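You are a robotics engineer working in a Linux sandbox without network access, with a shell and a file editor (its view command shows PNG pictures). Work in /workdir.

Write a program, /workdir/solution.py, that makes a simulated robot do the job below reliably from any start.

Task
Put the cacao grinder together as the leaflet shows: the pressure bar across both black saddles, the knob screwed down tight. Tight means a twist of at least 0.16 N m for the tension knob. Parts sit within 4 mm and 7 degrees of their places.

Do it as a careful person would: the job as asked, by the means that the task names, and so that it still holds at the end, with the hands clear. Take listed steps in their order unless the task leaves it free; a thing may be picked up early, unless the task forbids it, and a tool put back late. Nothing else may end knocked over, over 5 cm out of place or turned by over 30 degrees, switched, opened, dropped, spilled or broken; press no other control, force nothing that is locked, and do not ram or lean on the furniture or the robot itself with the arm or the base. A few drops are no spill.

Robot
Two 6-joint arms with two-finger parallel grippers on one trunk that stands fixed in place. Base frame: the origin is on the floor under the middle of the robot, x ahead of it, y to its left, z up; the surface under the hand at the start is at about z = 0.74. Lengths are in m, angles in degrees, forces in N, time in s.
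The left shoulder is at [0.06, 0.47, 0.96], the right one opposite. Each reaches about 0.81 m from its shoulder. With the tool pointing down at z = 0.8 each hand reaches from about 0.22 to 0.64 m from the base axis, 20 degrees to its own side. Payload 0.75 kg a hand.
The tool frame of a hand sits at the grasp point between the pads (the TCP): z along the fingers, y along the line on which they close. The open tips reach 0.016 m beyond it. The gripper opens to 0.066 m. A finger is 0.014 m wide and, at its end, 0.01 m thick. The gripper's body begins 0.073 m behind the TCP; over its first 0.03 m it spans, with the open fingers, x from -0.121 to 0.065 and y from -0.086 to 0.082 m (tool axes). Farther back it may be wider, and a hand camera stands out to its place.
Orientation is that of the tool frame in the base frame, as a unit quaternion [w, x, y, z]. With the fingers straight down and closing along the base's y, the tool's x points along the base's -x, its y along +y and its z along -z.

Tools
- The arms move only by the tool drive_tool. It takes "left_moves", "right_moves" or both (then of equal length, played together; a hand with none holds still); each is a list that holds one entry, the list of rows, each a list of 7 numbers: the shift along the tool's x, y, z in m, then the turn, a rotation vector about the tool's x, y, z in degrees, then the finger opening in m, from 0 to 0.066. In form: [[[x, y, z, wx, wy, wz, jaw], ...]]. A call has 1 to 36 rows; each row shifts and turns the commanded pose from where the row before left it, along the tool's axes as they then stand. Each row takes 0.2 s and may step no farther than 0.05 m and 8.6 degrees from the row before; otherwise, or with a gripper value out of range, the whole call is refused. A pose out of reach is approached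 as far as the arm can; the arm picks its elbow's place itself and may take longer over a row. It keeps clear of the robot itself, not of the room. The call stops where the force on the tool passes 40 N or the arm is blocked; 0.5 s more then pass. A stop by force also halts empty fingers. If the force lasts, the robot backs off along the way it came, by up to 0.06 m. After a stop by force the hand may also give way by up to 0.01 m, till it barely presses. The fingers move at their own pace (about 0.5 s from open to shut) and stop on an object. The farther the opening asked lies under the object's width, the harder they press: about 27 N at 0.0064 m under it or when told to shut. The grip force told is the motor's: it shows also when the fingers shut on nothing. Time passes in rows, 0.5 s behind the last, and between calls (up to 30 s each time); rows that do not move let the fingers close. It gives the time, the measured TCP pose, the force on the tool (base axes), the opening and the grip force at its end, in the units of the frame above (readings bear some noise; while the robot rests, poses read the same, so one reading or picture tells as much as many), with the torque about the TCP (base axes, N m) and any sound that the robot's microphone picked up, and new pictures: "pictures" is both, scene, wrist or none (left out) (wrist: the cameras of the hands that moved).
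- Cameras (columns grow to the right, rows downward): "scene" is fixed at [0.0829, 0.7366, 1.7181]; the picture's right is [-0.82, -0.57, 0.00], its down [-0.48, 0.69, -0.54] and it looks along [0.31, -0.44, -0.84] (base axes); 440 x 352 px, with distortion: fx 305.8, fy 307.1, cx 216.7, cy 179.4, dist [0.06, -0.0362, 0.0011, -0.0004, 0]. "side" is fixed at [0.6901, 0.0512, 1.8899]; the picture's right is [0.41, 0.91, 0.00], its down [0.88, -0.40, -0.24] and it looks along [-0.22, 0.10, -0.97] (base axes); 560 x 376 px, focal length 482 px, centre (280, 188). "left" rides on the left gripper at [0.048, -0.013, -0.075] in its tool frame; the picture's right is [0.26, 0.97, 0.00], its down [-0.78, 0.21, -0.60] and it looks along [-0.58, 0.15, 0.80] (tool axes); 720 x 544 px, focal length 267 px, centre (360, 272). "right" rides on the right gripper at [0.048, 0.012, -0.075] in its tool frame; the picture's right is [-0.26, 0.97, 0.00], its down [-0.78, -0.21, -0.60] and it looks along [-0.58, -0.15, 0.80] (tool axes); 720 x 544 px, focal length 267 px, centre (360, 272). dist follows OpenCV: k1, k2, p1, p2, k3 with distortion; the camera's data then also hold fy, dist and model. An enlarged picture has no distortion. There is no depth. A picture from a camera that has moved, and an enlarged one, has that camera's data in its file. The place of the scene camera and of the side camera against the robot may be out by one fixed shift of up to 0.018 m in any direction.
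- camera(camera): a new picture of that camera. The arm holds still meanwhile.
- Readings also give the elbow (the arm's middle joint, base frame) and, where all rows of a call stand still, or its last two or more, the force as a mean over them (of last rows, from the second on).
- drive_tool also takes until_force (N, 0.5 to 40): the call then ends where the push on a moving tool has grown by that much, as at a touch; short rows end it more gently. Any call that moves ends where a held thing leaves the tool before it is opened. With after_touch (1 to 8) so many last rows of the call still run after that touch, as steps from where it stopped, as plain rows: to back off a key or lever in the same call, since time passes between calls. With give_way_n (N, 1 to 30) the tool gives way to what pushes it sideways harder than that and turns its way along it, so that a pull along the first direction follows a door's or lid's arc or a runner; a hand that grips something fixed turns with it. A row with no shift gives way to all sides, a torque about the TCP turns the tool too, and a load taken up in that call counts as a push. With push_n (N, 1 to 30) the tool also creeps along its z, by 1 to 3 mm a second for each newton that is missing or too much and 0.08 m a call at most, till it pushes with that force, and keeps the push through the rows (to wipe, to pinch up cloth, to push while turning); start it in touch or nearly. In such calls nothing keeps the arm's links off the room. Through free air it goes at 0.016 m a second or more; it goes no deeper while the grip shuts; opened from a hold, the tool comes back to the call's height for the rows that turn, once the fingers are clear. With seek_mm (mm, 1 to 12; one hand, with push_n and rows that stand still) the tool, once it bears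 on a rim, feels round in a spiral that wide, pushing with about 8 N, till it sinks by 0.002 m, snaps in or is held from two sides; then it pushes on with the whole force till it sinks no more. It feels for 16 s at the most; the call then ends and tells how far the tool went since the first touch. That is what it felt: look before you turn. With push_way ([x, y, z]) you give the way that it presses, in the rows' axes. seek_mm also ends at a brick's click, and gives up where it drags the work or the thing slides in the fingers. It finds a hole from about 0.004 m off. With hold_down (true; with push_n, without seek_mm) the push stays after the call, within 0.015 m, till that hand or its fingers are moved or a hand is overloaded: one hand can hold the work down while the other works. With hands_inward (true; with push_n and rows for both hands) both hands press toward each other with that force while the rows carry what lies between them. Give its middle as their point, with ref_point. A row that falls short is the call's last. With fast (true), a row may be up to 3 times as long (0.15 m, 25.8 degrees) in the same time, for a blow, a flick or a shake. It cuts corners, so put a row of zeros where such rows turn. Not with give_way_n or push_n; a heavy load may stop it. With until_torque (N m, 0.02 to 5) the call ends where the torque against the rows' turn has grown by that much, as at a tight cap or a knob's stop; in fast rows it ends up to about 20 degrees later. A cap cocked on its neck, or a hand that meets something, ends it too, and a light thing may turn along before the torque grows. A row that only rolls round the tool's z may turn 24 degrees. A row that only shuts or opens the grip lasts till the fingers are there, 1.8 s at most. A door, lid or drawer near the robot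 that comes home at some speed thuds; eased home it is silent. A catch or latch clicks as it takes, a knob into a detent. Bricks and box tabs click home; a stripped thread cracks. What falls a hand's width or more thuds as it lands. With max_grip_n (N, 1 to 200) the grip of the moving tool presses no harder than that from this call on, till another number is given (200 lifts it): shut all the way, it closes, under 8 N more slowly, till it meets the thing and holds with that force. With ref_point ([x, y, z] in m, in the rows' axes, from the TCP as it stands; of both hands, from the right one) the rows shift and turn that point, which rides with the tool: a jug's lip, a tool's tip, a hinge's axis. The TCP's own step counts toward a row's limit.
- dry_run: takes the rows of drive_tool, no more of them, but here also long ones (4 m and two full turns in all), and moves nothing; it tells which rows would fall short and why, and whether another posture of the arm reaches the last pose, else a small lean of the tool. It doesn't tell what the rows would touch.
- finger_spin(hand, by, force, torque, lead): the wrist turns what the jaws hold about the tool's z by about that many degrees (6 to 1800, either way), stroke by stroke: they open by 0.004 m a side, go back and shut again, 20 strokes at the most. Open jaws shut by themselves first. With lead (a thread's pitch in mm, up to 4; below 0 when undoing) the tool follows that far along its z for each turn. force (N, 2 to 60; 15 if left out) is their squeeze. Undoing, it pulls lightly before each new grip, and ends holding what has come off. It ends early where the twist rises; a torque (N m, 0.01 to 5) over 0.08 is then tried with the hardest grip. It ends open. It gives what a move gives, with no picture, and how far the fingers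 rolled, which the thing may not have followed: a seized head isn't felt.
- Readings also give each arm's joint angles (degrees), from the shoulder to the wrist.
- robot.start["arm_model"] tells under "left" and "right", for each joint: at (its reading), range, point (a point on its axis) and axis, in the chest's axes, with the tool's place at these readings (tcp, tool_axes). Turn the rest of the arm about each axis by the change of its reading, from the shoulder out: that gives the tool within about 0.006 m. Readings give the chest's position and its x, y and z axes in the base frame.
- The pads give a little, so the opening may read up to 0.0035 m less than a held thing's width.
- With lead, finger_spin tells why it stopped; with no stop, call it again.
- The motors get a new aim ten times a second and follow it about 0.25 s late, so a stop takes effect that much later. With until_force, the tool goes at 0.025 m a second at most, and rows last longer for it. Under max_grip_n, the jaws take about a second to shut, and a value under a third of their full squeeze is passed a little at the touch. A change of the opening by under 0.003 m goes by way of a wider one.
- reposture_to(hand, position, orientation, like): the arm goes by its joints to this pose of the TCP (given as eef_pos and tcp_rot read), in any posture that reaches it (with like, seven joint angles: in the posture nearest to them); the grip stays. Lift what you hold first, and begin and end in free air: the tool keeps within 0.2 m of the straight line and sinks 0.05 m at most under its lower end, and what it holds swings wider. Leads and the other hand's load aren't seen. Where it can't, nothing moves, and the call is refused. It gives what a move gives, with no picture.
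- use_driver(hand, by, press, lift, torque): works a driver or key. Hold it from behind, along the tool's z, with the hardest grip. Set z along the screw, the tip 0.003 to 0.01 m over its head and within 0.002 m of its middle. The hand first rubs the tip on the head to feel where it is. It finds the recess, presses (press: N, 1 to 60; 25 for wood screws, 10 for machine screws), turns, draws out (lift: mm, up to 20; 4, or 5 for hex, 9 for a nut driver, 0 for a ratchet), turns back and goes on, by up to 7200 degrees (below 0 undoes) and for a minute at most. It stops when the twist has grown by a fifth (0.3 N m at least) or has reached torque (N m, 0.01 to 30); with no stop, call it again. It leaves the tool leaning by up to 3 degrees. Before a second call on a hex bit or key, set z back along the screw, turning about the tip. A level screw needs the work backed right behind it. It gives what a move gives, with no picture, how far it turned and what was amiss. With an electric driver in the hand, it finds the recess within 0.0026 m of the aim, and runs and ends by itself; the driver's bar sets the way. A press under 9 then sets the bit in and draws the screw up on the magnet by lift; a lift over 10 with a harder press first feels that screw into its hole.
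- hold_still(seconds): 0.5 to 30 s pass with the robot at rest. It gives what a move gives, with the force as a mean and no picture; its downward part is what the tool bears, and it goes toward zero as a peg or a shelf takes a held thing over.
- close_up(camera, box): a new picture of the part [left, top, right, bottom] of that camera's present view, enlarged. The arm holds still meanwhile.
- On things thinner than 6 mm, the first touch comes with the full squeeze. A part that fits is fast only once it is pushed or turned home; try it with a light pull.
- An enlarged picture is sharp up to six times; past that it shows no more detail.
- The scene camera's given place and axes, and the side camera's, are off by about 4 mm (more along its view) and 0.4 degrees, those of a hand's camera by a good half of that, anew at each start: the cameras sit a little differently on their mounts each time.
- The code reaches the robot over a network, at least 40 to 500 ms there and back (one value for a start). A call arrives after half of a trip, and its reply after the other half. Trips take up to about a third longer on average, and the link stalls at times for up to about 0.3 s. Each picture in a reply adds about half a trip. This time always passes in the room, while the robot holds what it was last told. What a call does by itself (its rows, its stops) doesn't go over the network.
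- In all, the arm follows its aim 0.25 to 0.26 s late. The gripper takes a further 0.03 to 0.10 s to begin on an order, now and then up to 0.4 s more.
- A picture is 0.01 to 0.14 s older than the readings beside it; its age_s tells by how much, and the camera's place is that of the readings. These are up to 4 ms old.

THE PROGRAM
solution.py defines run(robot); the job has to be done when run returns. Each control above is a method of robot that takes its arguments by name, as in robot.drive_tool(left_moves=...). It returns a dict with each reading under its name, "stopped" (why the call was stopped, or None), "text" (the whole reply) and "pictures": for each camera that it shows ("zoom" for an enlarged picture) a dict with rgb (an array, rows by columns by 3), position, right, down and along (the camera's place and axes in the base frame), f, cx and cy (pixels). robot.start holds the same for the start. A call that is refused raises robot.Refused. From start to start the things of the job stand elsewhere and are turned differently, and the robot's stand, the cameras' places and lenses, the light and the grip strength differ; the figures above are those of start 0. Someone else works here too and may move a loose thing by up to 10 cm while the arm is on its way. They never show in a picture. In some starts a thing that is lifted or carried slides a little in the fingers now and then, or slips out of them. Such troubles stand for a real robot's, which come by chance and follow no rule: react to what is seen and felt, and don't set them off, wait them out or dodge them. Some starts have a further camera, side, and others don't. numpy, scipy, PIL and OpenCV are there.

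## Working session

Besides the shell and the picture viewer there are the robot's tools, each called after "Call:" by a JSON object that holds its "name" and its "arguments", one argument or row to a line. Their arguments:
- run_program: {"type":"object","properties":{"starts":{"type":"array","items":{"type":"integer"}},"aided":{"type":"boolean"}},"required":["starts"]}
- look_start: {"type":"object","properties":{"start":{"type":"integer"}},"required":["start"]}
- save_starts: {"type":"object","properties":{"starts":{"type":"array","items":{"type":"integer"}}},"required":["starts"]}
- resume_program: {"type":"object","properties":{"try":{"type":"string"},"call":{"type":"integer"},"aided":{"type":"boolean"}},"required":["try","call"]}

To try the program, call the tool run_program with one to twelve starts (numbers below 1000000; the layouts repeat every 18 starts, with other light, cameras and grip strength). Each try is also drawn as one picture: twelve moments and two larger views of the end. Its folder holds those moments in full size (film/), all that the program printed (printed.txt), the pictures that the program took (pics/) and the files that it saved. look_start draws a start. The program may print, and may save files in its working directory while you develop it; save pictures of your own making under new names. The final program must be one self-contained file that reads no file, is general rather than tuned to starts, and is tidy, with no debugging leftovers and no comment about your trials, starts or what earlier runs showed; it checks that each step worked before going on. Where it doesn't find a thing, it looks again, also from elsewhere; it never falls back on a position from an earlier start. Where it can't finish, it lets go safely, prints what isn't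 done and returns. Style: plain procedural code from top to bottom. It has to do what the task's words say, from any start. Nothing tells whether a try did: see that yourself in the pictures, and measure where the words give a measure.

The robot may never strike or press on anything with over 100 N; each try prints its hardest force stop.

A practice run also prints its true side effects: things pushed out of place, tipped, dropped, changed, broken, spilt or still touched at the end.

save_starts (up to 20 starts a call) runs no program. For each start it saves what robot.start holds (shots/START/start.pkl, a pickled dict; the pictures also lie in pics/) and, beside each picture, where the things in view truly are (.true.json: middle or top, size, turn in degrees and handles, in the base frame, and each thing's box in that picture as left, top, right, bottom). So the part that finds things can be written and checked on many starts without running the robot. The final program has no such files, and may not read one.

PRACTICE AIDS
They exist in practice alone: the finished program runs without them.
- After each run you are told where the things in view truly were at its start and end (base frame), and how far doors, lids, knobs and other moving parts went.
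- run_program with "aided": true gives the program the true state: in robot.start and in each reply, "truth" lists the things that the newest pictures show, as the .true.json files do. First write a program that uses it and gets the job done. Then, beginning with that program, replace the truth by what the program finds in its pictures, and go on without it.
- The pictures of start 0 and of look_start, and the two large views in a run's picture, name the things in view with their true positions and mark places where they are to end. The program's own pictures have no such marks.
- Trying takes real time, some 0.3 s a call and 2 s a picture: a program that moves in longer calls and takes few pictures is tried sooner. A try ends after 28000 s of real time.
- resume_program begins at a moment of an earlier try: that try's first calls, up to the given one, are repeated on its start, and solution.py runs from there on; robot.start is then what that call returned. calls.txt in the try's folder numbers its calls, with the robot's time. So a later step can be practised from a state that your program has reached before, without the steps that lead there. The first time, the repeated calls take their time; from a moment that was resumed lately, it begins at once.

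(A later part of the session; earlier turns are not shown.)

```bash
cd /workdir && sed -n 260,400p src/p6_find.py; cat src/p9_main.py
```

```text
            for score, slide in slide_search(plain[0], [(shape, T)], reach, blockers, 2):
                sight = carry(slide @ T, shape["middle"]) - eye
                for surface in (BOARD_TOP, TABLE):
                    height = carry(T, shape["middle"])[2] + surface - spot[2]
                    at = eye + sight * (height - eye[2]) / sight[2]
                    if surface in surface_at(board, at + 0.012 * np.array([(1, 1, 0), (-1, -1, 0), (1, -1, 0), (-1, 1, 0)])):
                        guesses.append((score, resting(shape, R, at, surface)))
    guesses = [(score + sum(found[0] for view in plain[1:] for found in slide_search(view, [(shape, T)], 4 * MM, blockers)), T)
               for score, T in sorted(guesses, key=lambda guess: -guess[0])[:16]]
    results = [(0.0, None)]
    for _, T in sorted(guesses, key=lambda guess: -guess[0])[:4]:
        motion, share, _ = fit(views, [(shape, T)], lying_prior(), 6 * MM, blockers, most=150)
        results.append((share, motion @ T))
    share, T = max(results, key=lambda result: result[0])
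    return fit_lying(shape, T, views, board, blockers, 3 * MM) if share > 0.2 else (share, T)


# Lowest and highest brightness, greenness and warmth of each kind of loose thing, and how many there are.
LOOKS = {
    "holder": ((-0.5, -0.4, 2), (0.6, 0.9, 4.4), 1), "rest": ((-0.5, -0.4, 2), (0.6, 0.9, 4.4), 1),
    "scraper": ((-1.2, -3, 3.5), (0.5, -0.9, 10), 2), "seat": ((-1.2, 1.1, 3.5), (0.6, 3.5, 11), 2),
    "bar": ((-0.1, -0.6, -1.4), (1.5, 0.5, 0.9), 1), "ring": ((0.1, -0.5, -1.2), (1.5, 0.6, 1), 1),
    "knob": ((-2, -0.5, -1.2), (-0.25, 0.4, 0.5), 1), "saddle": ((-2, -0.5, -1.2), (-0.2, 0.4, 0.5), 2),
    "runner": ((-1, -0.4, -0.7), (0.15, 0.35, 0.7), 2), "spring": ((-0.9, -0.3, -0.7), (0.3, 0.6, 0.7), 1),
}
GRAINY = {"runner": 0.25, "spring": 0.15}  # stone and coils look grainy, and show fewer of their edges by this share


def find_leaflet(odd, board):
    """The leaflet as an obstacle: the biggest patch behind the board, leaning away from the robot."""
    far = board["pose"][0, 3] + board["shape"]["corners"][:, 1].max()
    patch = np.uint8((odd > 0.15) & (GRID[..., 0] > far + 0.02))
    patch = cv2.morphologyEx(cv2.morphologyEx(patch, cv2.MORPH_CLOSE, np.ones((3, 3))), cv2.MORPH_OPEN, np.ones((13, 13)))
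    count, labels, stats, _ = cv2.connectedComponentsWithStats(patch)
    if count < 2:
        return []
    outline = cv2.convexHull(np.float32(GRID[labels == 1 + stats[1:, 4].argmax()]))[:, 0]
    corners = [(x + lean, y, TABLE + height) for x, y in outline for lean, height in ((0, 0), (0.075, 0.27))]
    return [{"name": "leaflet", "shape": model(hull(np.array(corners) / MM)), "pose": np.eye(4)}]


def promising_spots(odd, height, board, things):
    """The middles of the patches that stand out, clearest first, apart from what is known."""
    odd = smooth(cv2.morphologyEx(np.float32(odd), cv2.MORPH_OPEN, np.ones((3, 3))), 0.006)
    front = board["pose"][0, 3] - board["shape"]["corners"][:, 1].max()
    peaks = (odd >= cv2.dilate(odd, np.ones((7, 7)))) & (odd > 0.16) & (GRID[..., 0] > front - 0.015)
    spots = np.column_stack([GRID[peaks], height[peaks]])[np.argsort(-odd[peaks])]
    return [spot for spot in spots if not covered(spot, things)]


def covered(spot, things, margin=4 * MM):
    return any(cv2.pointPolygonTest(cv2.convexHull(np.float32(carry(T, shape["corners"])[:, :2])),
                                    spot[:2].tolist(), True) > -margin for shape, T in placed(things))


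def kinds_by_colour(spot, views, things):
    """The kinds whose colour shows around the spot."""
    patch = spot + 3 * MM * np.array([[(x, y, 1) for x in range(-3, 4) for y in range(-3, 4)]])
    seen = [tones(view, project(view, patch))[0] for view in clear_views(views, spot + UP * 0.005, 0.01, things, 3)]
    seen = np.vstack(seen) if seen else np.full((1, 3), np.inf)
    return [name for name, (low, high, _) in LOOKS.items()
            if ((seen + 0.15 > low) & (seen - 0.15 < high)).all(1).mean() > 0.08]


def try_kind(name, spot, views, board, things):
    """The thing of this kind that lies at the spot, if one fits there in shape and colour; else None."""
    share, T = identify(name, spot, 0.006 + SHAPES[name]["reach"], views, board, things)
    thing = {**make_thing(name, T), "share": share}
    if share < min(enough(thing), 0.38):
        return None
    put_at(thing, T, board)
    look = look_of(thing, clear_views(views, middle(thing), 0.6 * thing["shape"]["reach"], things, 3), things)
    if name in GRAINY and look[3] < 0.06 or not (LOOKS[name][0] < look[:3]).all() or not (look[:3] < LOOKS[name][1]).all():
        return None
    return thing if covered(spot, [thing], 0.012) else None


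def missing(things):
    return [name for name, (_, _, count) in LOOKS.items() if len(named(things, name)) < count]


def find_parts(wide, views, things):
    """Adds the missing things that the views show to the list: sure finds at once, then the best of the rest."""
    board = named(things, "board")[0]

    def others():
        return [thing for thing in things if thing is not board]

    def accept(thing):
        if thing["name"] in missing(things) and not any(overlap(thing, other) for other in others()):
            things.append(thing)

    for kinds in (set(LOOKS) - {"spring"}, set(LOOKS)):
        odd, height = stand_out(wide, board, others())
        if not named(things, "leaflet"):
            things += find_leaflet(odd, board)
        doubtful = []
        for spot in promising_spots(odd, height, board, others())[:40]:
            if kinds & set(missing(things)) and not covered(spot, others()):
                names = [name for name in kinds_by_colour(spot, views, others()) if name in kinds & set(missing(things))]
                found = sorted(filter(None, (try_kind(name, spot, views, board, others()) for name in names)), key=doubt)
                if found and doubt(found[0]) < 0.4:
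                    accept(found[0])
                doubtful += found
                forget_pictures(views, 8)
        for thing in sorted(doubtful, key=doubt):
            accept(thing)


def doubt(thing):
    """The share of a thing's edges that were not found, allowing for the kinds that show fewer."""
    return 1 - thing["share"] - GRAINY.get(thing["name"], 0)


def enough(thing):
    """The share of its edges that must be found for a thing to count as seen."""
    return {"runner": 0.25, "spring": 0.3, "bar": 0.34}.get(thing["name"], 0.42)


def overlap(thing, other):
    """Whether the two take up the same room, by a good part of the smaller one."""
    small, big = sorted((thing, other), key=lambda one: one["shape"]["reach"])
    points = carry(inv(big["pose"]) @ small["pose"], (small["shape"]["corners"] + small["shape"]["middle"]) / 2)
    planes = ConvexHull(big["shape"]["corners"]).equations
    return ((points @ planes[:, :3].T + planes[:, 3]).max(1) < 0).mean() > 0.3


def face_front(base, views, things):
    """Turns the base's frame so that the side with the red button is its front."""
    patch = MM * np.array([(x, -101, z) for x in range(30, 62, 3) for z in range(20, 60, 3)])
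    redness = []
    for T in (base["pose"] @ turn(z=yaw) for yaw in (0, 90, 180, 270)):
        points = carry(T, patch)
        seen = [tones(view, project(view, points)[None])[0, shows(view, points, things)] for view in views]
        redness.append((sum(((found[:, 2] > 2.5) & (found[:, 1] < -0.6)).sum() for found in seen), T))
    base["pose"] = max(redness, key=lambda pair: pair[0])[1]


# ---------------------------------------------------------------- searching

# Places of the hand, with its heading, slant and spin, from which the cameras take in the whole table.
SURVEY = {
    "left": [(0.33, 0.46, 1.05, 0, 0, 0), (0.45, 0.35, 1.05, -70, 25, 80), (0.33, 0.28, 1.06, 0, -5, 0),
             (0.33, 0, 1.05, -60, 15, -60), (0.4, 0.1, 1.05, 10, 20, -20), (0.5, 0.08, 1.05, -40, 28, -40),
             (0.55, 0.3, 1.05, -20, 10, -20), (0.62, 0.14, 1.05, -30, 45, -150), (0.68, 0.42, 1.04, -5, 35, 160),
             (0.55, 0.62, 1.04, 0, 5, 0), (0.34, 0.68, 1.05, 10, 0, 10)],
    "right": [(0.33, -0.3, 1.05, 0, 0, 0), (0.33, -0.02, 1.05, 55, 12, 55), (0.4, -0.05, 1.05, 10, 25, 20),
              (0.52, -0.08, 1.05, 40, 28, 40), (0.55, -0.32, 1.04, 15, 5, 15), (0.64, -0.2, 1.05, 25, 40, 150),
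              (0.42, -0.1, 1.05, 80, 25, -60)],
}


def board_end(arm, views):
    """How far to the left the board goes; a wall may stand close beyond it."""
    balance_colours(arm, views)
    green = np.uint8(mean_from_above(views, BOARD_TOP)[0][..., 1] > 0.5)
    return np.percentile(GRID[cv2.morphologyEx(green, cv2.MORPH_OPEN, np.ones((8, 8))) > 0][:, 1], 99)


def survey(arms, drawn_back=0.0):
    """Wide and enlarged views of the table from high above it. The arms start and end parked."""
    wide, sharp = [], []
    for arm in arms:
        arm["jaw"] = OPEN
        for x, y, z, heading, slant, spin in SURVEY[arm["hand"]]:
            place = x - drawn_back, y if y < 0.5 else min(y, board_end(arm, wide) - 0.02), z
            follow(arm, [solve(arm["side"], frame(rot(z=heading) @ rot(y=-slant) @ DOWN @ rot(z=spin), place))], rest=2)
            wide.append(take_picture(arm))
            sharp += [enlarged(arm, box) for box in ((20, 0, 380, 272), (340, 0, 700, 272))]
        follow(arm, [ready_joints(arm)])
    return wide, sharp


def first_look(arms):
    """Calibrates the arms and gives the things on the table; none if the big ones are not found."""
    for drawn_back in (0, 0.03, 0.015):
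        for arm in arms:
            arm["errors"] = USUAL_ERRORS
            sync(arm, ready_joints(arm))
        wide, sharp = survey(arms, drawn_back)
        for arm in arms:
            own = [view for view in wide if view["arm"] is arm]
            find_fingers(arm, own)
            balance_colours(arm, [place_view(view) for view in own])
        sharp = [place_view(view) for view in sharp]
        things, sightings = map_big_things(arms, wide, sharp)
        if all(sum(seen["thing"] is thing and seen["miss"] < 8 for seen in sightings) >= 3 for thing in things):
            face_front(named(things, "base")[0], wide, things)
            search_views(arms, things, wide, sharp)
            return things
    return []


def forget(things, thing):
    things[:] = [other for other in things if other is not thing]


def inspect(arms, things, spot, names):
    """Looks closely at the spot from two sides, and adds the thing that lies there if it is of one of these kinds."""
    board, views = named(things, "board")[0], []
    radius = 0.012 + max(SHAPES[name]["reach"] for name in names)
    for _ in range(2):
        views += look_at(arms, things, spot + 0.01 * UP, radius, views)[1:]
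    found = sorted(filter(None, (try_kind(name, spot, views, board, all_but(things)) for name in names)), key=doubt)
    if found and doubt(found[0]) < 0.5 and not any(overlap(found[0], other) for other in all_but(things)):
        things.append({**found[0], "sure": True})


def search_views(arms, things, wide, sharp):
    """Adds the missing things that the views show, with a closer look at doubtful ones and at unexplained spots."""
    board = named(things, "board")[0]
    find_parts(wide, wide + sharp, things)
    for thing in [thing for thing in loose(things) if "share" in thing and not thing.get("sure")]:
        if doubt(thing) > 0.36:
            forget(things, thing)
            inspect(arms, things, np.r_[middle(thing)[:2], surface_at(board, middle(thing))], [thing["name"]])
        thing["sure"] = True
    if set(missing(things)) & set(STEPS):
        looks = 0
        for spot in promising_spots(*stand_out(wide, board, all_but(things)), board, all_but(things)):
            names = set(kinds_by_colour(spot, wide + sharp, all_but(things))) & set(missing(things)) & set(STEPS)
            if names and looks < 8 and not covered(spot, all_but(things)):
                inspect(arms, things, spot, sorted(names))
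                looks += 1


def search(arms, things):
    """Surveys the whole table anew for the missing parts."""
    park(arms, things)
    search_views(arms, things, *survey(arms, 0.02))


def find_big_again(arms, things, thing):
    """Looks around for the base, the drum or the cradle, and moves what rides on it along. Tells whether it is found."""
    riders, views, found = riders_of(thing, things), [], [(np.eye(4), 0.0)]
    firm = [thing] + named(riders[1:], "drum")
    blockers = placed(all_but(things, *riders))
    for _ in range(2):
        views += look_at(arms, things, middle(thing) * [1, 1, 0] + (BOARD_TOP + 0.06) * UP, 0.12, views)[:1]
    guesses = []
    for view, yaw in itertools.product(views, range(-40, 41, 10) if thing["name"] == "base" else range(0, RESTS[thing["name"]][0][1], 10)):
        motion = upright(thing["pose"], BOARD_TOP) @ turn(z=yaw) @ inv(thing["pose"])
        scene = [(shape, motion @ T) for shape, T in placed(firm)]
        guesses += [(score, slide @ motion) for score, slide in slide_search(view, scene, 0.12, blockers)]
    for _, motion in sorted(guesses, key=lambda guess: -guess[0])[:4]:
        for reach in (0.02, 0.005):
            motion = upright(motion @ thing["pose"], BOARD_TOP) @ inv(thing["pose"])
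            scene = [(shape, motion @ T) for shape, T in placed(firm)]
            step, share, _ = fit(views, scene, spread((30, 30, 1), (0.2, 0.2, 10)), reach, blockers)
            motion = step @ motion
        found.append((motion, share))
    motion, share = max(found, key=lambda pair: pair[1])
    for rider in riders if share > 0.4 else ():
        rider["pose"] = motion @ rider["pose"]
    return share > 0.4


def find_again(arms, things, thing):
    """Looks for a loose thing that isn't where it was thought to be."""
    if thing["name"] in ("drum", "cradle"):
        find_big_again(arms, things, thing)
        return
    forget(things, thing)
    spot, wide, sharp = middle(thing) * [1, 1, 0] + BOARD_TOP * UP, [], []
    for _ in range(2):
        views = look_at(arms, things, spot, 0.12, wide)
        wide, sharp = wide + views[:1], sharp + views[1:]
    if wide:
        search_views(arms, things, wide, sharp)


# ---------------------------------------------------------------- the job

def is_seated(arms, things, thing, goal, views):
    """Looks whether the part sits at the goal, from other sides too if these views don't show it there.

    If it is seen near the goal but out of place, that pose is kept."""
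    before, thing["pose"], earlier = thing["pose"], goal, []
    for _ in range(3):
        views = views or look_at(arms, things, middle(thing), thing["shape"]["reach"] + 0.01, earlier)[1:]
        pose, share = refit(thing, views, things, spread(2, 3), 3 * MM) if views else (goal, 0)
        if share > {"ring": 0.72, "runner": 0.42}.get(thing["name"], 0.46):
            if thing["name"] in ROUND + ("runner",):
                pose = pose @ turn(z=rotvec(inv(pose) @ goal)[2])
            distance, angle = gap(pose @ frame(p=thing["shape"]["middle"]), goal @ frame(p=thing["shape"]["middle"]))
            seated = distance < 4 * MM and angle < 7
            thing["pose"] = goal if seated and thing["name"] not in ("cradle", "runner") else pose
            return seated
        views, earlier = [], earlier + views
    thing["pose"] = before
    return None


def carry_out(plan, arms, things):
    """Makes one planned move, and keeps track of the part whatever becomes of it. Gives what went wrong, or None."""
    arm, thing = plan["arm"], plan["thing"]
    park(arms, things, but=arm)
    trouble = pick_up(plan, things) or put_down(plan, things)
    if not trouble and plan["final"] and thing["name"] == "knob":
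        trouble = screw_down(plan, things)
        thing["seated"], thing["tight"] = trouble != "not there", not trouble
    elif not trouble:
        withdraw(arm, max(HOVER, plan["lift"] + 0.012))
    elif arm["held"] and holds(arm):
        lay_down(arm, arms, things)
    elif arm["held"]:
        withdraw(arm, HOVER)
    if trouble in ("seat not there", "stuck"):
        find_big_again(arms, things, named(things, "base")[0])
    if trouble == "lies otherwise" or thing.get("seated"):
        return trouble
    if plan["final"] and thing["name"] != "knob" and norm((thing["pose"] - plan["to"])[:2, 3]) < 0.02:
        goal, views = shift(z=-plan["drop"]) @ plan["to"], [] if trouble else [take_picture(arm, corners_of(thing))]
        found = thing["seated"] = is_seated(arms, things, thing, goal, views)
    elif trouble in ("not there", "slipped"):
        found = None
    else:
        found = check_lying(thing, [take_picture(arm, corners_of(thing))], things)
    if found is None:
        find_again(arms, things, thing)
    return trouble


def make_way(arms, things):
    """Sees to it that every part and every seat can be reached when its turn comes."""
    base, board = named(things, "base")[0], named(things, "board")[0]
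    for _ in range(8):
        later, in_the_way, tool = plan_pull(arms, things)
        may_roll_off = [runner for runner in loose(things, "runner") if surface_at(board, middle(runner)) == TABLE]
        plans = (plan_move(arms, things, part, foreseen(later, part["name"])) for part in may_roll_off + in_the_way)
        plan = next((plan for plan in plans if np.isfinite(plan["cost"])), None)
        if plan:
            carry_out(plan, arms, things)
        elif tool is not None and not in_the_way:
            pull_base(arms, things, tool, (named(later, "base")[0]["pose"] - base["pose"])[:3, 3])
            find_big_again(arms, things, base)
        else:
            break
    for _ in range(8):
        plan = plan_fetch(arms, things)
        if not plan:
            break
        carry_out(plan, arms, things)


def fit_part(arms, things, name):
    """Brings one part of this kind to its seat. Tells whether it sits there."""
    troubles = []
    while len(troubles) < 12:
        if not loose(things, name):
            troubles += ["not found"] * 5
            search(arms, things)
            continue
        plan = min((plan_move(arms, things, part) for part in loose(things, name)), key=lambda option: option["cost"])
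        if not np.isfinite(plan["cost"]):
            troubles += ["out of reach"] * 5
            find_again(arms, things, plan["thing"])
            continue
        plan["insist"] = troubles[-2:] == ["lies otherwise"] * 2
        troubles.append(carry_out(plan, arms, things))
        if plan["thing"].get("seated"):
            return True
    return False


def assemble(arms, things):
    """Does the steps that are still open, in their order, till one fails."""
    for name in open_steps(things):
        if not fit_part(arms, things, name):
            return


def open_steps(things):
    return STEPS[sum(bool(thing.get("seated")) for thing in things):]


def run(robot):
    arms, things = [make_arm(robot, hand) for hand in ("left", "right")], []
    for _ in range(3):
        try:
            things = things or first_look(arms)
            if things:
                if open_steps(things) == STEPS:
                    make_way(arms, things)
                assemble(arms, things)
            break
        except (robot.Refused, ValueError, IndexError) as error:
            print("Interrupted:", error)
            for arm in arms:
                sync(arm, arm["q"])
                if arm["held"]:
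                    lay_down(arm, arms, things)
    if things:
        park(arms, things)
    if open_steps(things):
        print("Not done: these parts are not fitted:", ", ".join(open_steps(things)))
    elif not named(things, "knob")[0]["tight"]:
        print("Not done: the knob is not tight.")
    else:
        print("The grinder is put together and its knob is tight.")
```

```bash
cd /workdir && cat src/p7_plan.py
```

```text
# ---------------------------------------------------------------- room for the hand
# The room is a stack of height maps with 1 mm cells, in which everything is grown by each of the clearances.

MAP_CORNER, MAP_SIZE = np.array([0.08, -0.62]), np.array([840, 1680])
CLEARANCES = (20, 12, 8, 5, 3, 2, 1, 0, -1)
CRAMP = dict(zip(CLEARANCES, (0, 0.05, 0.2, 0.6, 1.6, 3.5, 8, 18, np.inf)))
SPARE = 9 * MM


def cells(points):
    return ((points[..., :2] - MAP_CORNER) / MM).astype(np.int32).clip(0, MAP_SIZE - 1)


def top_view(thing):
    """The map's cells around the thing, and its height in each, in tenths of a mm."""
    if "top" not in thing or thing["top"][0] is not thing["pose"]:
        rims = carry(thing["pose"], thing["shape"]["edges"][:, :3])
        low, high = cells(rims.min(0)), cells(rims.max(0)) + 1
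        eye = middle(thing) + 200 * UP
        spots = (np.stack(np.mgrid[low[0]:high[0], low[1]:high[1]], -1) + 0.5) * MM + MAP_CORNER
        rays = np.dstack([spots, 0 * spots[..., 0]]).reshape(-1, 3) - eye
        depth = [first_hit(thing["shape"], thing["pose"], eye, part) for part in np.array_split(rays, len(rays) // 4000 + 1)]
        heights = eye[2] * (1 - np.concatenate(depth).clip(0, 1)).reshape(spots.shape[:2])
        np.maximum.at(heights, tuple((cells(rims) - low).T), rims[:, 2])
        thing["top"] = thing["pose"], np.s_[low[0]:high[0], low[1]:high[1]], np.uint16(heights * 1e4)
    return thing["top"][1:]


def make_room(things, without=()):
    """The room among the things. The robot's stand and what lies well beyond the board count as taken."""
    board = named(things, "board")[0]
    corners = board["shape"]["corners"] - 2 * MM * np.sign(board["shape"]["corners"])
    outline = cv2.convexHull(cells(carry(board["pose"], corners))[:, ::-1].copy())
    surface = cv2.fillConvexPoly(np.full(MAP_SIZE, TABLE * 1e4, np.uint16), outline, BOARD_TOP * 1e4)
    tops = np.zeros(MAP_SIZE, np.uint16)
    for thing in things:
        if thing is not board and not any(thing is other for other in without):
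            area, heights = top_view(thing)
            tops[area] = np.maximum(tops[area], heights)
    tops[:cells(np.array([0.2, 0]))[0]] = 8350
    tops[:, outline[..., 0].max() + 190:] = tops[outline[..., 1].max() + 170:] = 20000
    room = [np.maximum(tops, cv2.erode(surface, np.ones((3, 3))) + 5).ravel()]
    for clearance, less in zip(CLEARANCES[-3::-1], CLEARANCES[-2::-1]):
        kernel = cv2.getStructuringElement(cv2.MORPH_ELLIPSE * (clearance != 2), (2 * (clearance - less) + 1,) * 2)
        tops, surface = cv2.dilate(tops, kernel), cv2.dilate(surface, kernel) if clearance <= 5 else surface
        room.insert(0, np.maximum(tops + 7 * clearance, surface + 12).ravel())
    return room


def clearance(room, points):
    """The clearance in mm of each set of points: 0 if they graze something, -1 if they lie inside it."""
    result = np.full(len(points), CLEARANCES[0])
    owner, where = np.repeat(np.arange(len(points)), points.shape[1]), cells(points).reshape(-1, 2)
    where, height = where[:, 0] * MAP_SIZE[1] + where[:, 1], points[..., 2].ravel() * 1e4
    for level, less in zip(room, CLEARANCES[1:]):
        hit = np.flatnonzero(height < level[where])
        owner, where, height = owner[hit], where[hit], height[hit]
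        result[owner] = less
    return result


def skin(solids, spacing):
    """Points spread over the edges and faces of the solids."""
    points = []
    for solid in solids:
        rims = solid["edges"][:, :3]
        grid = np.meshgrid(*[np.linspace(a, b, int((b - a) / spacing) + 2) for a, b in zip(rims.min(0), rims.max(0))])
        grid = np.stack(grid, -1).reshape(-1, 3)
        points += [solid["corners"], rims, grid[np.abs(depth_inside(solid, grid) - 0.3 * spacing) < 0.31 * spacing]]
    points = np.vstack(points)
    return np.float32(points[np.unique(np.round(points / spacing), axis=0, return_index=True)[1]])


def hand_skin():
    """Points on the shut hand, and by what share of the opening each moves along y."""
    grown = [hull((solid["corners"] + 4 * MM * np.sign(solid["corners"] - solid["corners"].mean(0))) / MM) for solid in HAND_BODY]
    palm = skin(grown[:2], 6 * MM)
    palm = palm[(palm[:, 2] > -0.072) & (np.abs(palm[:, 1]) < 0.04)]
    parts = [(palm, 0), (skin(grown[:4], 14 * MM), 0), (skin(grown[4:], 24 * MM), 0)]
    for side in (1, -1):
        fine, coarse = skin(finger(side, 0)[:1], 3 * MM), skin(finger(side, 0), 8 * MM)
        parts += [(points, side / 2) for points in (fine[fine[:, 2] > 0], coarse[coarse[:, 2] <= 0], finger(side, 0)[0]["corners"])]
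    return np.float32(np.vstack([points for points, _ in parts])), np.concatenate([[share] * len(points) for points, share in parts])


HAND_POINTS, HAND_SHARES = hand_skin()


@functools.cache
def hand_points(opening, shut=None):
    """Points on the hand at this opening (mm), and on the fingertips at a second one."""
    sets = [HAND_POINTS + np.outer(HAND_SHARES, [0, width * MM, 0]) for width in (opening, shut or opening)]
    return np.float32(np.vstack([sets[0], sets[1][HAND_POINTS[:, 2] > (0 if shut else 1)]]))


@functools.cache
def part_points(name):
    """Points on the part with its holes filled."""
    return skin([{**solid, "hole": None} for solid in SHAPES[name]["solids"]], max(4 * MM, SHAPES[name]["reach"] / 14))


def clearance_at(room, poses, points):
    poses = np.float32(poses)
    return np.concatenate([clearance(room, points @ part[:, :3, :3].transpose(0, 2, 1) + part[:, None, :3, 3])
                           for part in np.array_split(poses, len(poses) * len(points) // 200000 + 1)])


def forearm_clearance(room, arm, poses, q):
    """The clearance under the forearm, for tool poses and their joint angles."""
    heading, rise = np.radians(-arm["side"] * q[:, 0]), np.arctan2(UPPER_ARM[2], UPPER_ARM[0]) - np.radians(q[:, 1])
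    out = np.stack([np.cos(heading), np.sin(heading), 0 * heading], 1)
    elbow = SHOULDER * [1, arm["side"], 1] + norm(UPPER_ARM) * (out * np.cos(rise)[:, None] + np.outer(np.sin(rise), UP))
    line = np.linspace(elbow, poses[:, :3, 3] - HAND * poses[:, :3, 2], 12, axis=1)
    across = np.cross(out, UP)[:, None]
    return clearance(room, np.hstack([line - 0.042 * UP + k * across for k in (-0.026, 0, 0.026)]))


# ---------------------------------------------------------------- choosing grips
# A grip is the tool's pose in the part's frame. It is listed by its point of contact, the direction in which the
# fingers close, the part's width there, the least reach of the tips beyond the contact and a cost. Grips that cost
# MAKESHIFT or more only serve to fetch a part from an awkward place.

X, Y, Z = np.eye(3)
MAKESHIFT = 4
GRIPS = {
    "base": [((0, 0, 85), Y, 17.6, 9, 0)],
    "drum": [((0, 0, 43), Y, 31.5, 5, 0)],
    "ring": [((0, 0, 4), Y, 32, 1, 0), ((0, 0, 6), Y, 32, 1, 4)],
    "cradle": [((0, 0, 52), X, 45.5, 2.5, 0), ((16, 0, 52), Y, 25.8, 2.5, 1.5), ((0, 26, 53), X, 15.8, 2.5, 3)],
    "runner": [((0, 0, 0), Y, 52, 2.5, 0), ((0, 0, 8), Y, 52, 2.5, 2), ((17, 0, 0), Z, 32.6, 2.5, 1.5)],
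    "saddle": [((0, 0, 32), Y, 15.8, 1, 0), ((14, 0, 32), Y, 15.8, 1, 1), ((0, 0, 32), X, 53.2, 1, 0.7),
               ((0, 0, 12), X, 53.2, 1, 4), ((0, 0, 32.2), Z, 11.5, 1, 4)],
    "scraper": [((0, 0, 70), X, 42, 1, 0), ((0, 0, 70), Y, 13.6, 2.5, 0)]
               + [((0, 0, 70), rot(*skew) @ X, width, 1, 4 + (width - 42) / 4) for sign in (1, -1)
                  for skew, width in (((0, 20 * sign, 0), 45), ((0, 0, 17 * sign), 44), ((0, 0, 34 * sign), 46))]
               + [((0, 0, z), rot(y=skew) @ X, width, 1, 4 + abs(skew) / 20) for z in (20, 44)
                  for skew, width in ((0, 36.4), (20, 45), (-20, 45), (36, 57), (-36, 57))],
    "bar": [((0, 0, 5), Y, 22, 1, 0), ((22, 0, 5), Y, 22, 1, 0.6), ((50, 0, 5), Y, 22, 1, 4), ((22, 0, 5), Z, 10, 2.5, 4)],
    "seat": [((0, 0, 4), Y, 26, 1, 0), ((0, 0, 6), Y, 26, 1, 4)],
    "spring": [((0, 0, 10), Y, 18.4, 1, 0)],
    "knob": [((0, 0, 19), X, 37, 2.5, 0)],
}
# Where on the pad the contact lies: how far from its middle, how far from its tip, and at what cost.
TOUCHES = ((0, 9, 0), (0, 5, 0.15), (0, 2.5, 0.5), (0, 1, 1.2), (3.3, 1, 1.8), (-3.3, 1, 1.8))
PAD = np.array([3.4, 0, 16.4]) * MM
RELAY_COST = 5.0
MASSES = {"drum": 0.93, "runner": 0.19, "cradle": 0.1}
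LET_GO_ABOVE = {"drum": [4 * MM], "ring": [6 * MM], "runner": [0, 8 * MM]}  # where the shaft's tip would meet the palm
# The tilts in which a part may be let go on the board, each with a cost and its period about the vertical.
LAY_DOWN = {
    "runner": [((0, 90, 0), 0, 180)], "cradle": [((0, 0, 0), 0, 180)], "bar": [((0, 0, 0), 0, 180), ((35, 0, 0), 4, 360)],
    "ring": [((0, 0, 0), 0, 1), ((30, 0, 0), 4, 360)], "seat": [((0, 0, 0), 0, 1), ((35, 0, 0), 4, 360)],
    "spring": [((0, 0, 0), 0, 1), ((15, 0, 0), 4, 360)], "knob": [((0, 0, 0), 0, 72), ((180, 0, 0), 0, 72)],
    "saddle": [((0, 0, 0), 0, 180), ((90, 0, 0), 0, 360), ((0, 90, 0), 1, 360), ((70, 0, 0), 4, 360)],
    "scraper": [((85.6, 0, 0), 0, 360), ((0, 87.5, 0), 1, 360), ((85.6, 0, 0), 4, 360), ((70, 0, 0), 5, 360)],
}


@functools.cache
def symmetries(name):
    period = {"cradle": 180, "saddle": 180, "scraper": 180, "bar": 180, "knob": 72}.get(name, 15)
    turns = [turn(z=yaw) for yaw in range(0, 360, period)]
    flip = nudge(np.r_[0, 0, 0, np.pi, 0, 0], SHAPES[name]["middle"])
    return np.array(turns + [T @ flip for T in turns if name in ("ring", "runner", "bar", "seat", "spring")])


@functools.cache
def grips_of(name):
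    """The grips in which the hand touches the part only with its pads; those of a family are turned alike."""
    found, shape = {}, SHAPES[name]
    angles = np.arange(0, 360, 15 if name == "drum" else 7.5)
    for (point, axis, width, least, cost), sign, angle in itertools.product(GRIPS[name], (1, -1), angles):
        family = hash((*axis.round(2) * sign, angle // 15))
        R = swing(Y, axis) @ rot(y=angle) @ rot(z=90 - 90 * sign)
        for aside, depth, extra in (touch for touch in TOUCHES if touch[1] >= least):
            grip = frame(R, np.array(point) * MM - R @ (PAD + np.array([aside, 0, -depth]) * MM))
            key = min(map(tuple, (np.round(symmetries(name) @ grip, 4) + 0.0).reshape(-1, 16).tolist()))
            if key not in found:
                points = carry(grip, hand_points(width + 2.4))
                points = points[norm(points - shape["middle"], axis=1) < shape["reach"] + MM]
                clear = all((depth_inside(solid, points) < -0.9 * MM).all() for solid in shape["solids"])
                found[key] = clear and (grip, width * MM, cost + extra, family, cost >= MAKESHIFT)
    return dict(zip(("pose", "width", "cost", "family", "makeshift"), map(np.array, zip(*filter(None, found.values())))))


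def strain(q):
    """A cost for joint angles near their limits; infinite beyond them."""
    margin = np.minimum(q - LOWEST, HIGHEST - q)
    return np.where(within_limits(q), (np.maximum(1 - np.nan_to_num(margin) / 12, 0) ** 2).sum(-1) * 3, np.inf)


def hold_costs(arms, room, name, grips, poses, lift):
    """For each pose of the part, each arm and each grip: the cost of holding it there and this much higher.

    Also gives which of the part's symmetries has that cost."""
    turned, widths = symmetries(name)[:, None] @ grips["pose"], grips["width"]
    best, which = np.full((len(poses), len(arms), len(widths)), np.inf), np.zeros((len(poses), len(arms), len(widths)), int)
    for index, pose in enumerate(poses):
        downward = pose[2, :3] @ turned[..., :3, :3]
        twins, kinds = np.nonzero((downward[..., 2] < -0.3) & (np.abs(downward[..., 1]) < 0.55))
        tools = pose @ turned[twins, kinds]
        joints = [rough_joints(arm, tools) for arm in arms]
        costs = np.array([np.maximum(strain(q), strain(rough_joints(arm, shift(z=lift) @ tools))) for arm, q in zip(arms, joints)])
        costs += np.interp(tools[:, 2, 2], (-1, -0.69, -0.3), (0, 0.7, 9)) + 8 * tools[:, 2, 1] ** 2
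        for width in set(widths):
            own = np.flatnonzero((widths[kinds] == width) & np.isfinite(costs.min(0)))
            if len(own):
                points = hand_points(round((width + SPARE) / MM), round(width / MM))
                costs[:, own] += [CRAMP[free] for free in clearance_at(room, tools[own], points)]
        for k, (arm, q, cost) in enumerate(zip(arms, joints, costs)):
            own = np.flatnonzero(np.isfinite(cost))
            cost[own] += np.where(forearm_clearance(room, arm, tools[own], q[own]) < 20, np.inf, 0)
            order = own[np.argsort(-cost[own])]
            best[index, k, kinds[order]], which[index, k, kinds[order]] = cost[order], twins[order]
    return best, which


def pick_costs(arms, things, thing):
    """For each arm and each grip: the cost of taking the thing where it lies, and the symmetry for it."""
    name, room = thing["name"], make_room(things, [thing])
    costs, twins = hold_costs(arms, room, name, grips_of(name), [thing["pose"]], lift_to_clear(room, name, thing["pose"]) + 0.02)
    return costs[0] + grips_of(name)["cost"], twins[0]


def lift_to_clear(room, name, pose):
    """How far the part must be raised from this pose to be above all that stands around it."""
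    lifts = np.arange(0, 0.25, 2 * MM)
    return lifts[np.argmax(clearance_at(room, [shift(z=lift) @ pose for lift in lifts], part_points(name)) >= 3)]


def free_places(arms, room, board, name):
    """Poses, spread over the board, in which the part would stand clear of everything, and their costs."""
    shape, places, costs = SHAPES[name], [], []
    spots = np.stack(np.mgrid[-0.41:0.42:0.015, -0.17:0.18:0.015], -1).reshape(-1, 2)
    spots = carry(board["pose"], np.column_stack([spots, 0 * spots[:, 0]]))
    around = np.float32([(r * np.cos(a), r * np.sin(a), 0.01) for r in (0.03, 0.05, 0.08) for a in np.arange(12) * np.pi / 6])
    roomy = np.mean([clearance(room, spots[:, None] + step) for step in around[:, None]], axis=0)
    far = np.max([norm(spots - SHOULDER * [1, arm["side"], 1], axis=1) for arm in arms], axis=0)
    roomy -= 40 * np.maximum(far - 0.65, 0).clip(0, 0.1)
    for tilt, cost, period in LAY_DOWN[name]:
        for yaw in range(0, period, 15 if name == "cradle" else 30):
            height, count = (BOARD_TOP, 14) if cost < MAKESHIFT else (BOARD_TOP + 4 * MM, 5)
            poses = np.repeat([resting(shape, rot(z=yaw) @ rot(*tilt), (0, 0), height)], len(spots), 0)
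            outline = carry(poses[0], shape["corners"])
            outline = spots[:, None] + outline + 12 * MM * unit(outline * [1, 1, 0])
            poses[:, :2, 3] += spots[:, :2]
            free = clearance_at(room, shift(z=1.5 * MM) @ poses, part_points(name)[::3])
            good = (free >= 8) & ((surface_at(board, outline) == BOARD_TOP).mean(1) > (0.6 if name == "cradle" else 0.99))
            chosen = []
            for i in np.argsort(-free - roomy, kind="stable"):
                if good[i] and (not chosen or norm(spots[chosen] - spots[i], axis=1).min() > (0.025 if name == "cradle" else 0.05)):
                    chosen.append(i)
            places += list(poses[chosen[:count]])
            costs += [cost] * len(chosen[:count])
    return places, np.array(costs)


def best_of_families(grips, costs, count=40):
    """The cheapest grips, one of a family."""
    order = np.argsort(costs)[:np.isfinite(costs).sum()]
    return order[np.sort(np.unique(grips["family"][order], return_index=True)[1])][:count]


def seat_costs(arms, things, thing, goals):
    """The poses in which the thing may be let go over the goals, how high each is, and the costs of holding it there."""
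    name, grips, room = thing["name"], grips_of(thing["name"]), make_room(things, [thing])
    drops = np.repeat(LET_GO_ABOVE.get(name, [0]), len(goals))
    targets = [shift(z=drop) @ goal for drop, goal in zip(drops, itertools.cycle(goals))]
    costs, twins = hold_costs(arms, room, name, grips, targets, lift_to_clear(room, name, targets[0]) + 0.012)
    costs[..., grips["makeshift"]] = np.inf
    return targets, drops, costs + (drops - drops[0])[:, None, None] / (3 * MM), twins


def plan_move(arms, things, thing, later=None):
    """The best way to begin bringing the thing to its seat, directly or by way of the board.

    Given the things as they will stand later, it is only put within easy reach for then."""
    goals = seats(thing["name"], later or things)[0]
    if thing["name"] == "drum":
        return plan_drum(arms, things, thing, goals[0])
    name, grips = thing["name"], grips_of(thing["name"])
    pick, pick_twins = pick_costs(arms, things, thing)
    targets, drops, costs, twins = seat_costs(arms, later or things, thing, goals)
    onward = np.zeros(len(drops))
    if (later or (pick + costs).min() > RELAY_COST + 2) and np.isfinite(pick.min()) and np.isfinite(costs.min()):
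        used = np.unique(np.concatenate([best_of_families(grips, each) for each in (*pick, *(costs.min(0) + grips["cost"]))]))
        grips, room = {key: column[used] for key, column in grips.items()}, make_room(things + (later or []), [thing])
        places, lay = free_places(arms, room, named(things, "board")[0], name)
        more, more_twins = hold_costs(arms, room, name, grips, places, 0.03)
        pick, pick_twins, targets = pick[:, used], pick_twins[:, used], targets + places
        costs, twins = np.vstack([costs[..., used], more]), np.vstack([twins[..., used], more_twins])
        onward = np.r_[onward, np.full(len(places), np.inf)]
        for _ in range(3):
            again = (more + (costs + onward[:, None, None]).min(0) + grips["cost"]).min((1, 2), initial=np.inf)
            onward[len(drops):] = RELAY_COST + lay + np.where(lay < MAKESHIFT, again, again.min(initial=np.inf) + RELAY_COST)
        onward[:len(drops)] = np.inf if later else 0
    total = pick + costs + onward[:, None, None]
    target, k, kind = np.unravel_index(total.argmin(), total.shape)
    return {"cost": total.min(), "arm": arms[k], "thing": thing, "grip": grips["pose"][kind], "width": grips["width"][kind],
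            "from": thing["pose"] @ symmetries(name)[pick_twins[k, kind]], "final": target < len(drops),
            "to": targets[target] @ symmetries(name)[twins[target, k, kind]], "drop": drops[target] if target < len(drops) else 0}


def heavy_path(arm, start, places, hold):
    """Joint angles that take the drum, turned as at start, through the places, and its last pose; or None.

    The shoulder can't raise the drum far out. There the elbow works alone, and the slanting hand swings round the
    drum's axis to make up for the wrist's arc."""
    arm = {**arm, "load": MASSES["drum"]}
    way = np.sign(np.cross(places[0] - SHOULDER * [1, arm["side"], 1], (start @ inv(hold))[:3, 2])[2]) or 1
    turns = np.array([frame(rot(z=way * yaw) @ start[:3, :3]) for yaw in np.arange(0, 180, 0.5)])
    path, index, shoulder = [], 0, None
    for place in places:
        joints = rough_joints(arm, frame(p=place) @ turns @ inv(hold))
        if path and overloaded(arm, path[-1]):
            index = max(index - 16, 0)
            index += np.argmax(joints[index:, 1] > shoulder - 0.05)
            if not joints[index, 1] > shoulder - 0.05:
                return None
        if not within_limits(joints[index]):
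            return None
        shoulder = joints[index, 1]
        path.append(joints_for(arm, frame(p=place) @ turns[index] @ inv(hold)))
    return path, frame(p=places[-1]) @ turns[index]


def drum_places(room, start, goal):
    """The drum's way straight up from start and across, till it hangs above the goal."""
    top = goal[:3, 3] + (lift_to_clear(room, "drum", goal) + 0.012) * UP
    corner = np.r_[start[:2, 3], top[2]]
    return np.vstack([np.linspace(start[:3, 3], corner, 22), np.linspace(corner, top, 14)[1:]])


def plan_drum(arms, things, drum, goal):
    """The grip in which the drum is easiest to carry to the goal."""
    room, best, drop = make_room(things, [drum]), {"cost": np.inf, "thing": drum}, LET_GO_ABOVE["drum"][0]
    goal = shift(z=drop) @ goal
    places = drum_places(room, drum["pose"], goal)
    places = np.vstack([places, np.linspace(places[-1], goal[:3, 3], 14)[1:]])
    grips = zip(*(grips_of("drum")[key] for key in ("pose", "width", "cost")))
    for arm, (grip, width, cost), twin in itertools.product(arms, grips, symmetries("drum")):
        start = drum["pose"] @ twin
        if 20 < np.degrees(np.arccos(-grip[2, 2])) < 50 and within_limits(rough_joints(arm, start @ grip)):
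            path, end = heavy_path(arm, start, places, inv(grip)) or (None, None)
            if path:
                steps = np.abs(np.diff(path, axis=0))
                cost += strain(np.array(path)).max() + 3 * (1 + grip[2, 2]) + steps[:, 3:].sum() / 200 + steps.max() / 10
                cost += max(60 - min(q[2] for q in path), 0) / 12
                if cost < best["cost"]:
                    cost += CRAMP[clearance_at(room, [tool_pose(arm, q) for q in path], hand_points(41)).min()]
                if cost < best["cost"]:
                    best = {"cost": cost, "arm": arm, "thing": drum, "grip": grip, "width": width, "from": start,
                            "final": True, "to": end, "drop": drop}
    return best


def seats(name, things):
    """The poses in the grinder at which a part of this kind is still missing, and the thing that they ride on."""
    base = named(things, "base")[0]
    done = [thing for thing in things if thing.get("seated")]
    if name in ("runner", "saddle", "scraper"):
        carrier = named(done, "cradle")[0]
        spot = {"runner": shift(50.6 * MM, 0, 21.2 * MM) @ turn(y=90), "saddle": shift(50.6 * MM, 0, 25.2 * MM),
                "scraper": shift(0, 62.7 * MM, -3.2 * MM) @ turn(z=90)}[name]
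        poses = [carrier["pose"] @ turn(z=yaw) @ spot for yaw in (0, 180)]
        return [T for T in poses if all(gap(T, other["pose"])[0] > 0.05 for other in named(done, name))], carrier
    height = {"drum": 74, "ring": 124, "cradle": 91, "bar": 154, "seat": 164 + 28 * len(named(done, "seat")),
              "spring": 172, "knob": 208}[name]
    return [base["pose"] @ shift(z=height * MM) @ turn(z=yaw) for yaw in range(0, 72 if name == "knob" else 1, 18)], base


STEPS = ("drum", "ring", "cradle", "runner", "runner", "saddle", "saddle", "scraper", "scraper", "bar", "seat", "spring",
         "seat", "knob")


def loose(things, *names):
    return [thing for thing in named(things, *(names or STEPS)) if not thing.get("seated")]


def foreseen(things, name):
    """The things as they will stand when the first part of this kind is due."""
    for step in STEPS[:STEPS.index(name)]:
        for part in loose(things, step)[:1]:
            seated = {**part, "pose": seats(step, things)[0][0], "seated": True}
            things = [seated if thing is part else thing for thing in things]
    return things


def plan_fetch(arms, things):
    """The move for a part that is much easier to get at now than when it is due, or None."""
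    for thing in loose(things, "ring", *STEPS[3:]):
        later = foreseen(things, thing["name"])
        then = pick_costs(arms, later, thing)[0].min()
        if then > RELAY_COST + 3 and pick_costs(arms, things, thing)[0].min() < min(then - 3, 30):
            plan = plan_move(arms, things, thing, later)
            if np.isfinite(plan["cost"]):
                return plan
    return None


def hardship(arms, things, parts):
    """How hard it is to get at these parts and to reach the runners' seats."""
    later, runner = foreseen(things, "runner"), make_thing("runner", np.eye(4))
    costs = [seat_costs(arms, later, runner, [goal])[2].min() for goal in seats("runner", later)[0]]
    costs += [min(pick_costs(arms, each, part)[0].min() for each in (things, foreseen(things, part["name"]))) for part in parts]
    return np.minimum(costs, 40).sum()


def plan_pull(arms, things):
    """Where to pull the base, if it bars the way to parts behind it or stands too far out.

    Gives the things as they will then stand, those that are in the way, and the tool's pose on the shaft or None."""
    base, arm = named(things, "base")[0], arms[0]
    near = [part for part in loose(things, "ring", *STEPS[3:]) if norm(middle(part) - middle(base)) < 0.27]
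    parts = [part for part in near if pick_costs(arms, things, part)[0].min() > 9]
    best, room = (hardship(arms, things, parts), (things, [], None)), make_room(things, [base])
    tools = (base["pose"] @ symmetries("base")[:, None] @ grips_of("base")["pose"]).reshape(-1, 4, 4)
    tools = tools[(np.abs(tools[:, 2, 2] + 0.58) < 0.14) & np.isfinite(strain(rough_joints(arm, tools)))]
    for distance, heading in itertools.product((0.045, 0.065, 0.085), range(120, 211, 15)):
        if best[0] < 10 + 100 * distance:
            break
        way = rot(z=heading) @ X * distance
        steps = np.array([frame(p=share * way) for share in (0.25, 0.5, 0.75, 1)])
        hit = [thing for thing in all_but(things, base) if any(depth_inside(base["shape"]["solids"][0], carry(
            inv(step @ base["pose"]) @ thing["pose"], thing["shape"]["edges"][::5, :3])).max() > -5 * MM for step in steps)]
        if len(loose(hit, "ring", *STEPS[3:])) == len(hit):
            pulls = np.array([strain(rough_joints(arm, step @ tools)) + [CRAMP[free] for free in clearance_at(
                room, step @ tools, hand_points(36))] for step in (np.eye(4), shift(z=0.04), steps[-1])]).max(0)
            pulls += 4 * (tools[:, :3, 1] @ unit(way)) ** 2 + 4 * np.maximum(tools[:, 2, 2] + 0.6, 0)
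            later = [{**base, "pose": steps[-1] @ base["pose"]} if thing is base else thing for thing in things]
            cost = 10 + 100 * distance + 6 * len(hit) + pulls.min()
            if cost < best[0]:
                best = min(best, (cost + hardship(arms, later, parts), (later, hit, tools[pulls.argmin()])), key=lambda pair: pair[0])
    return best[1]
```

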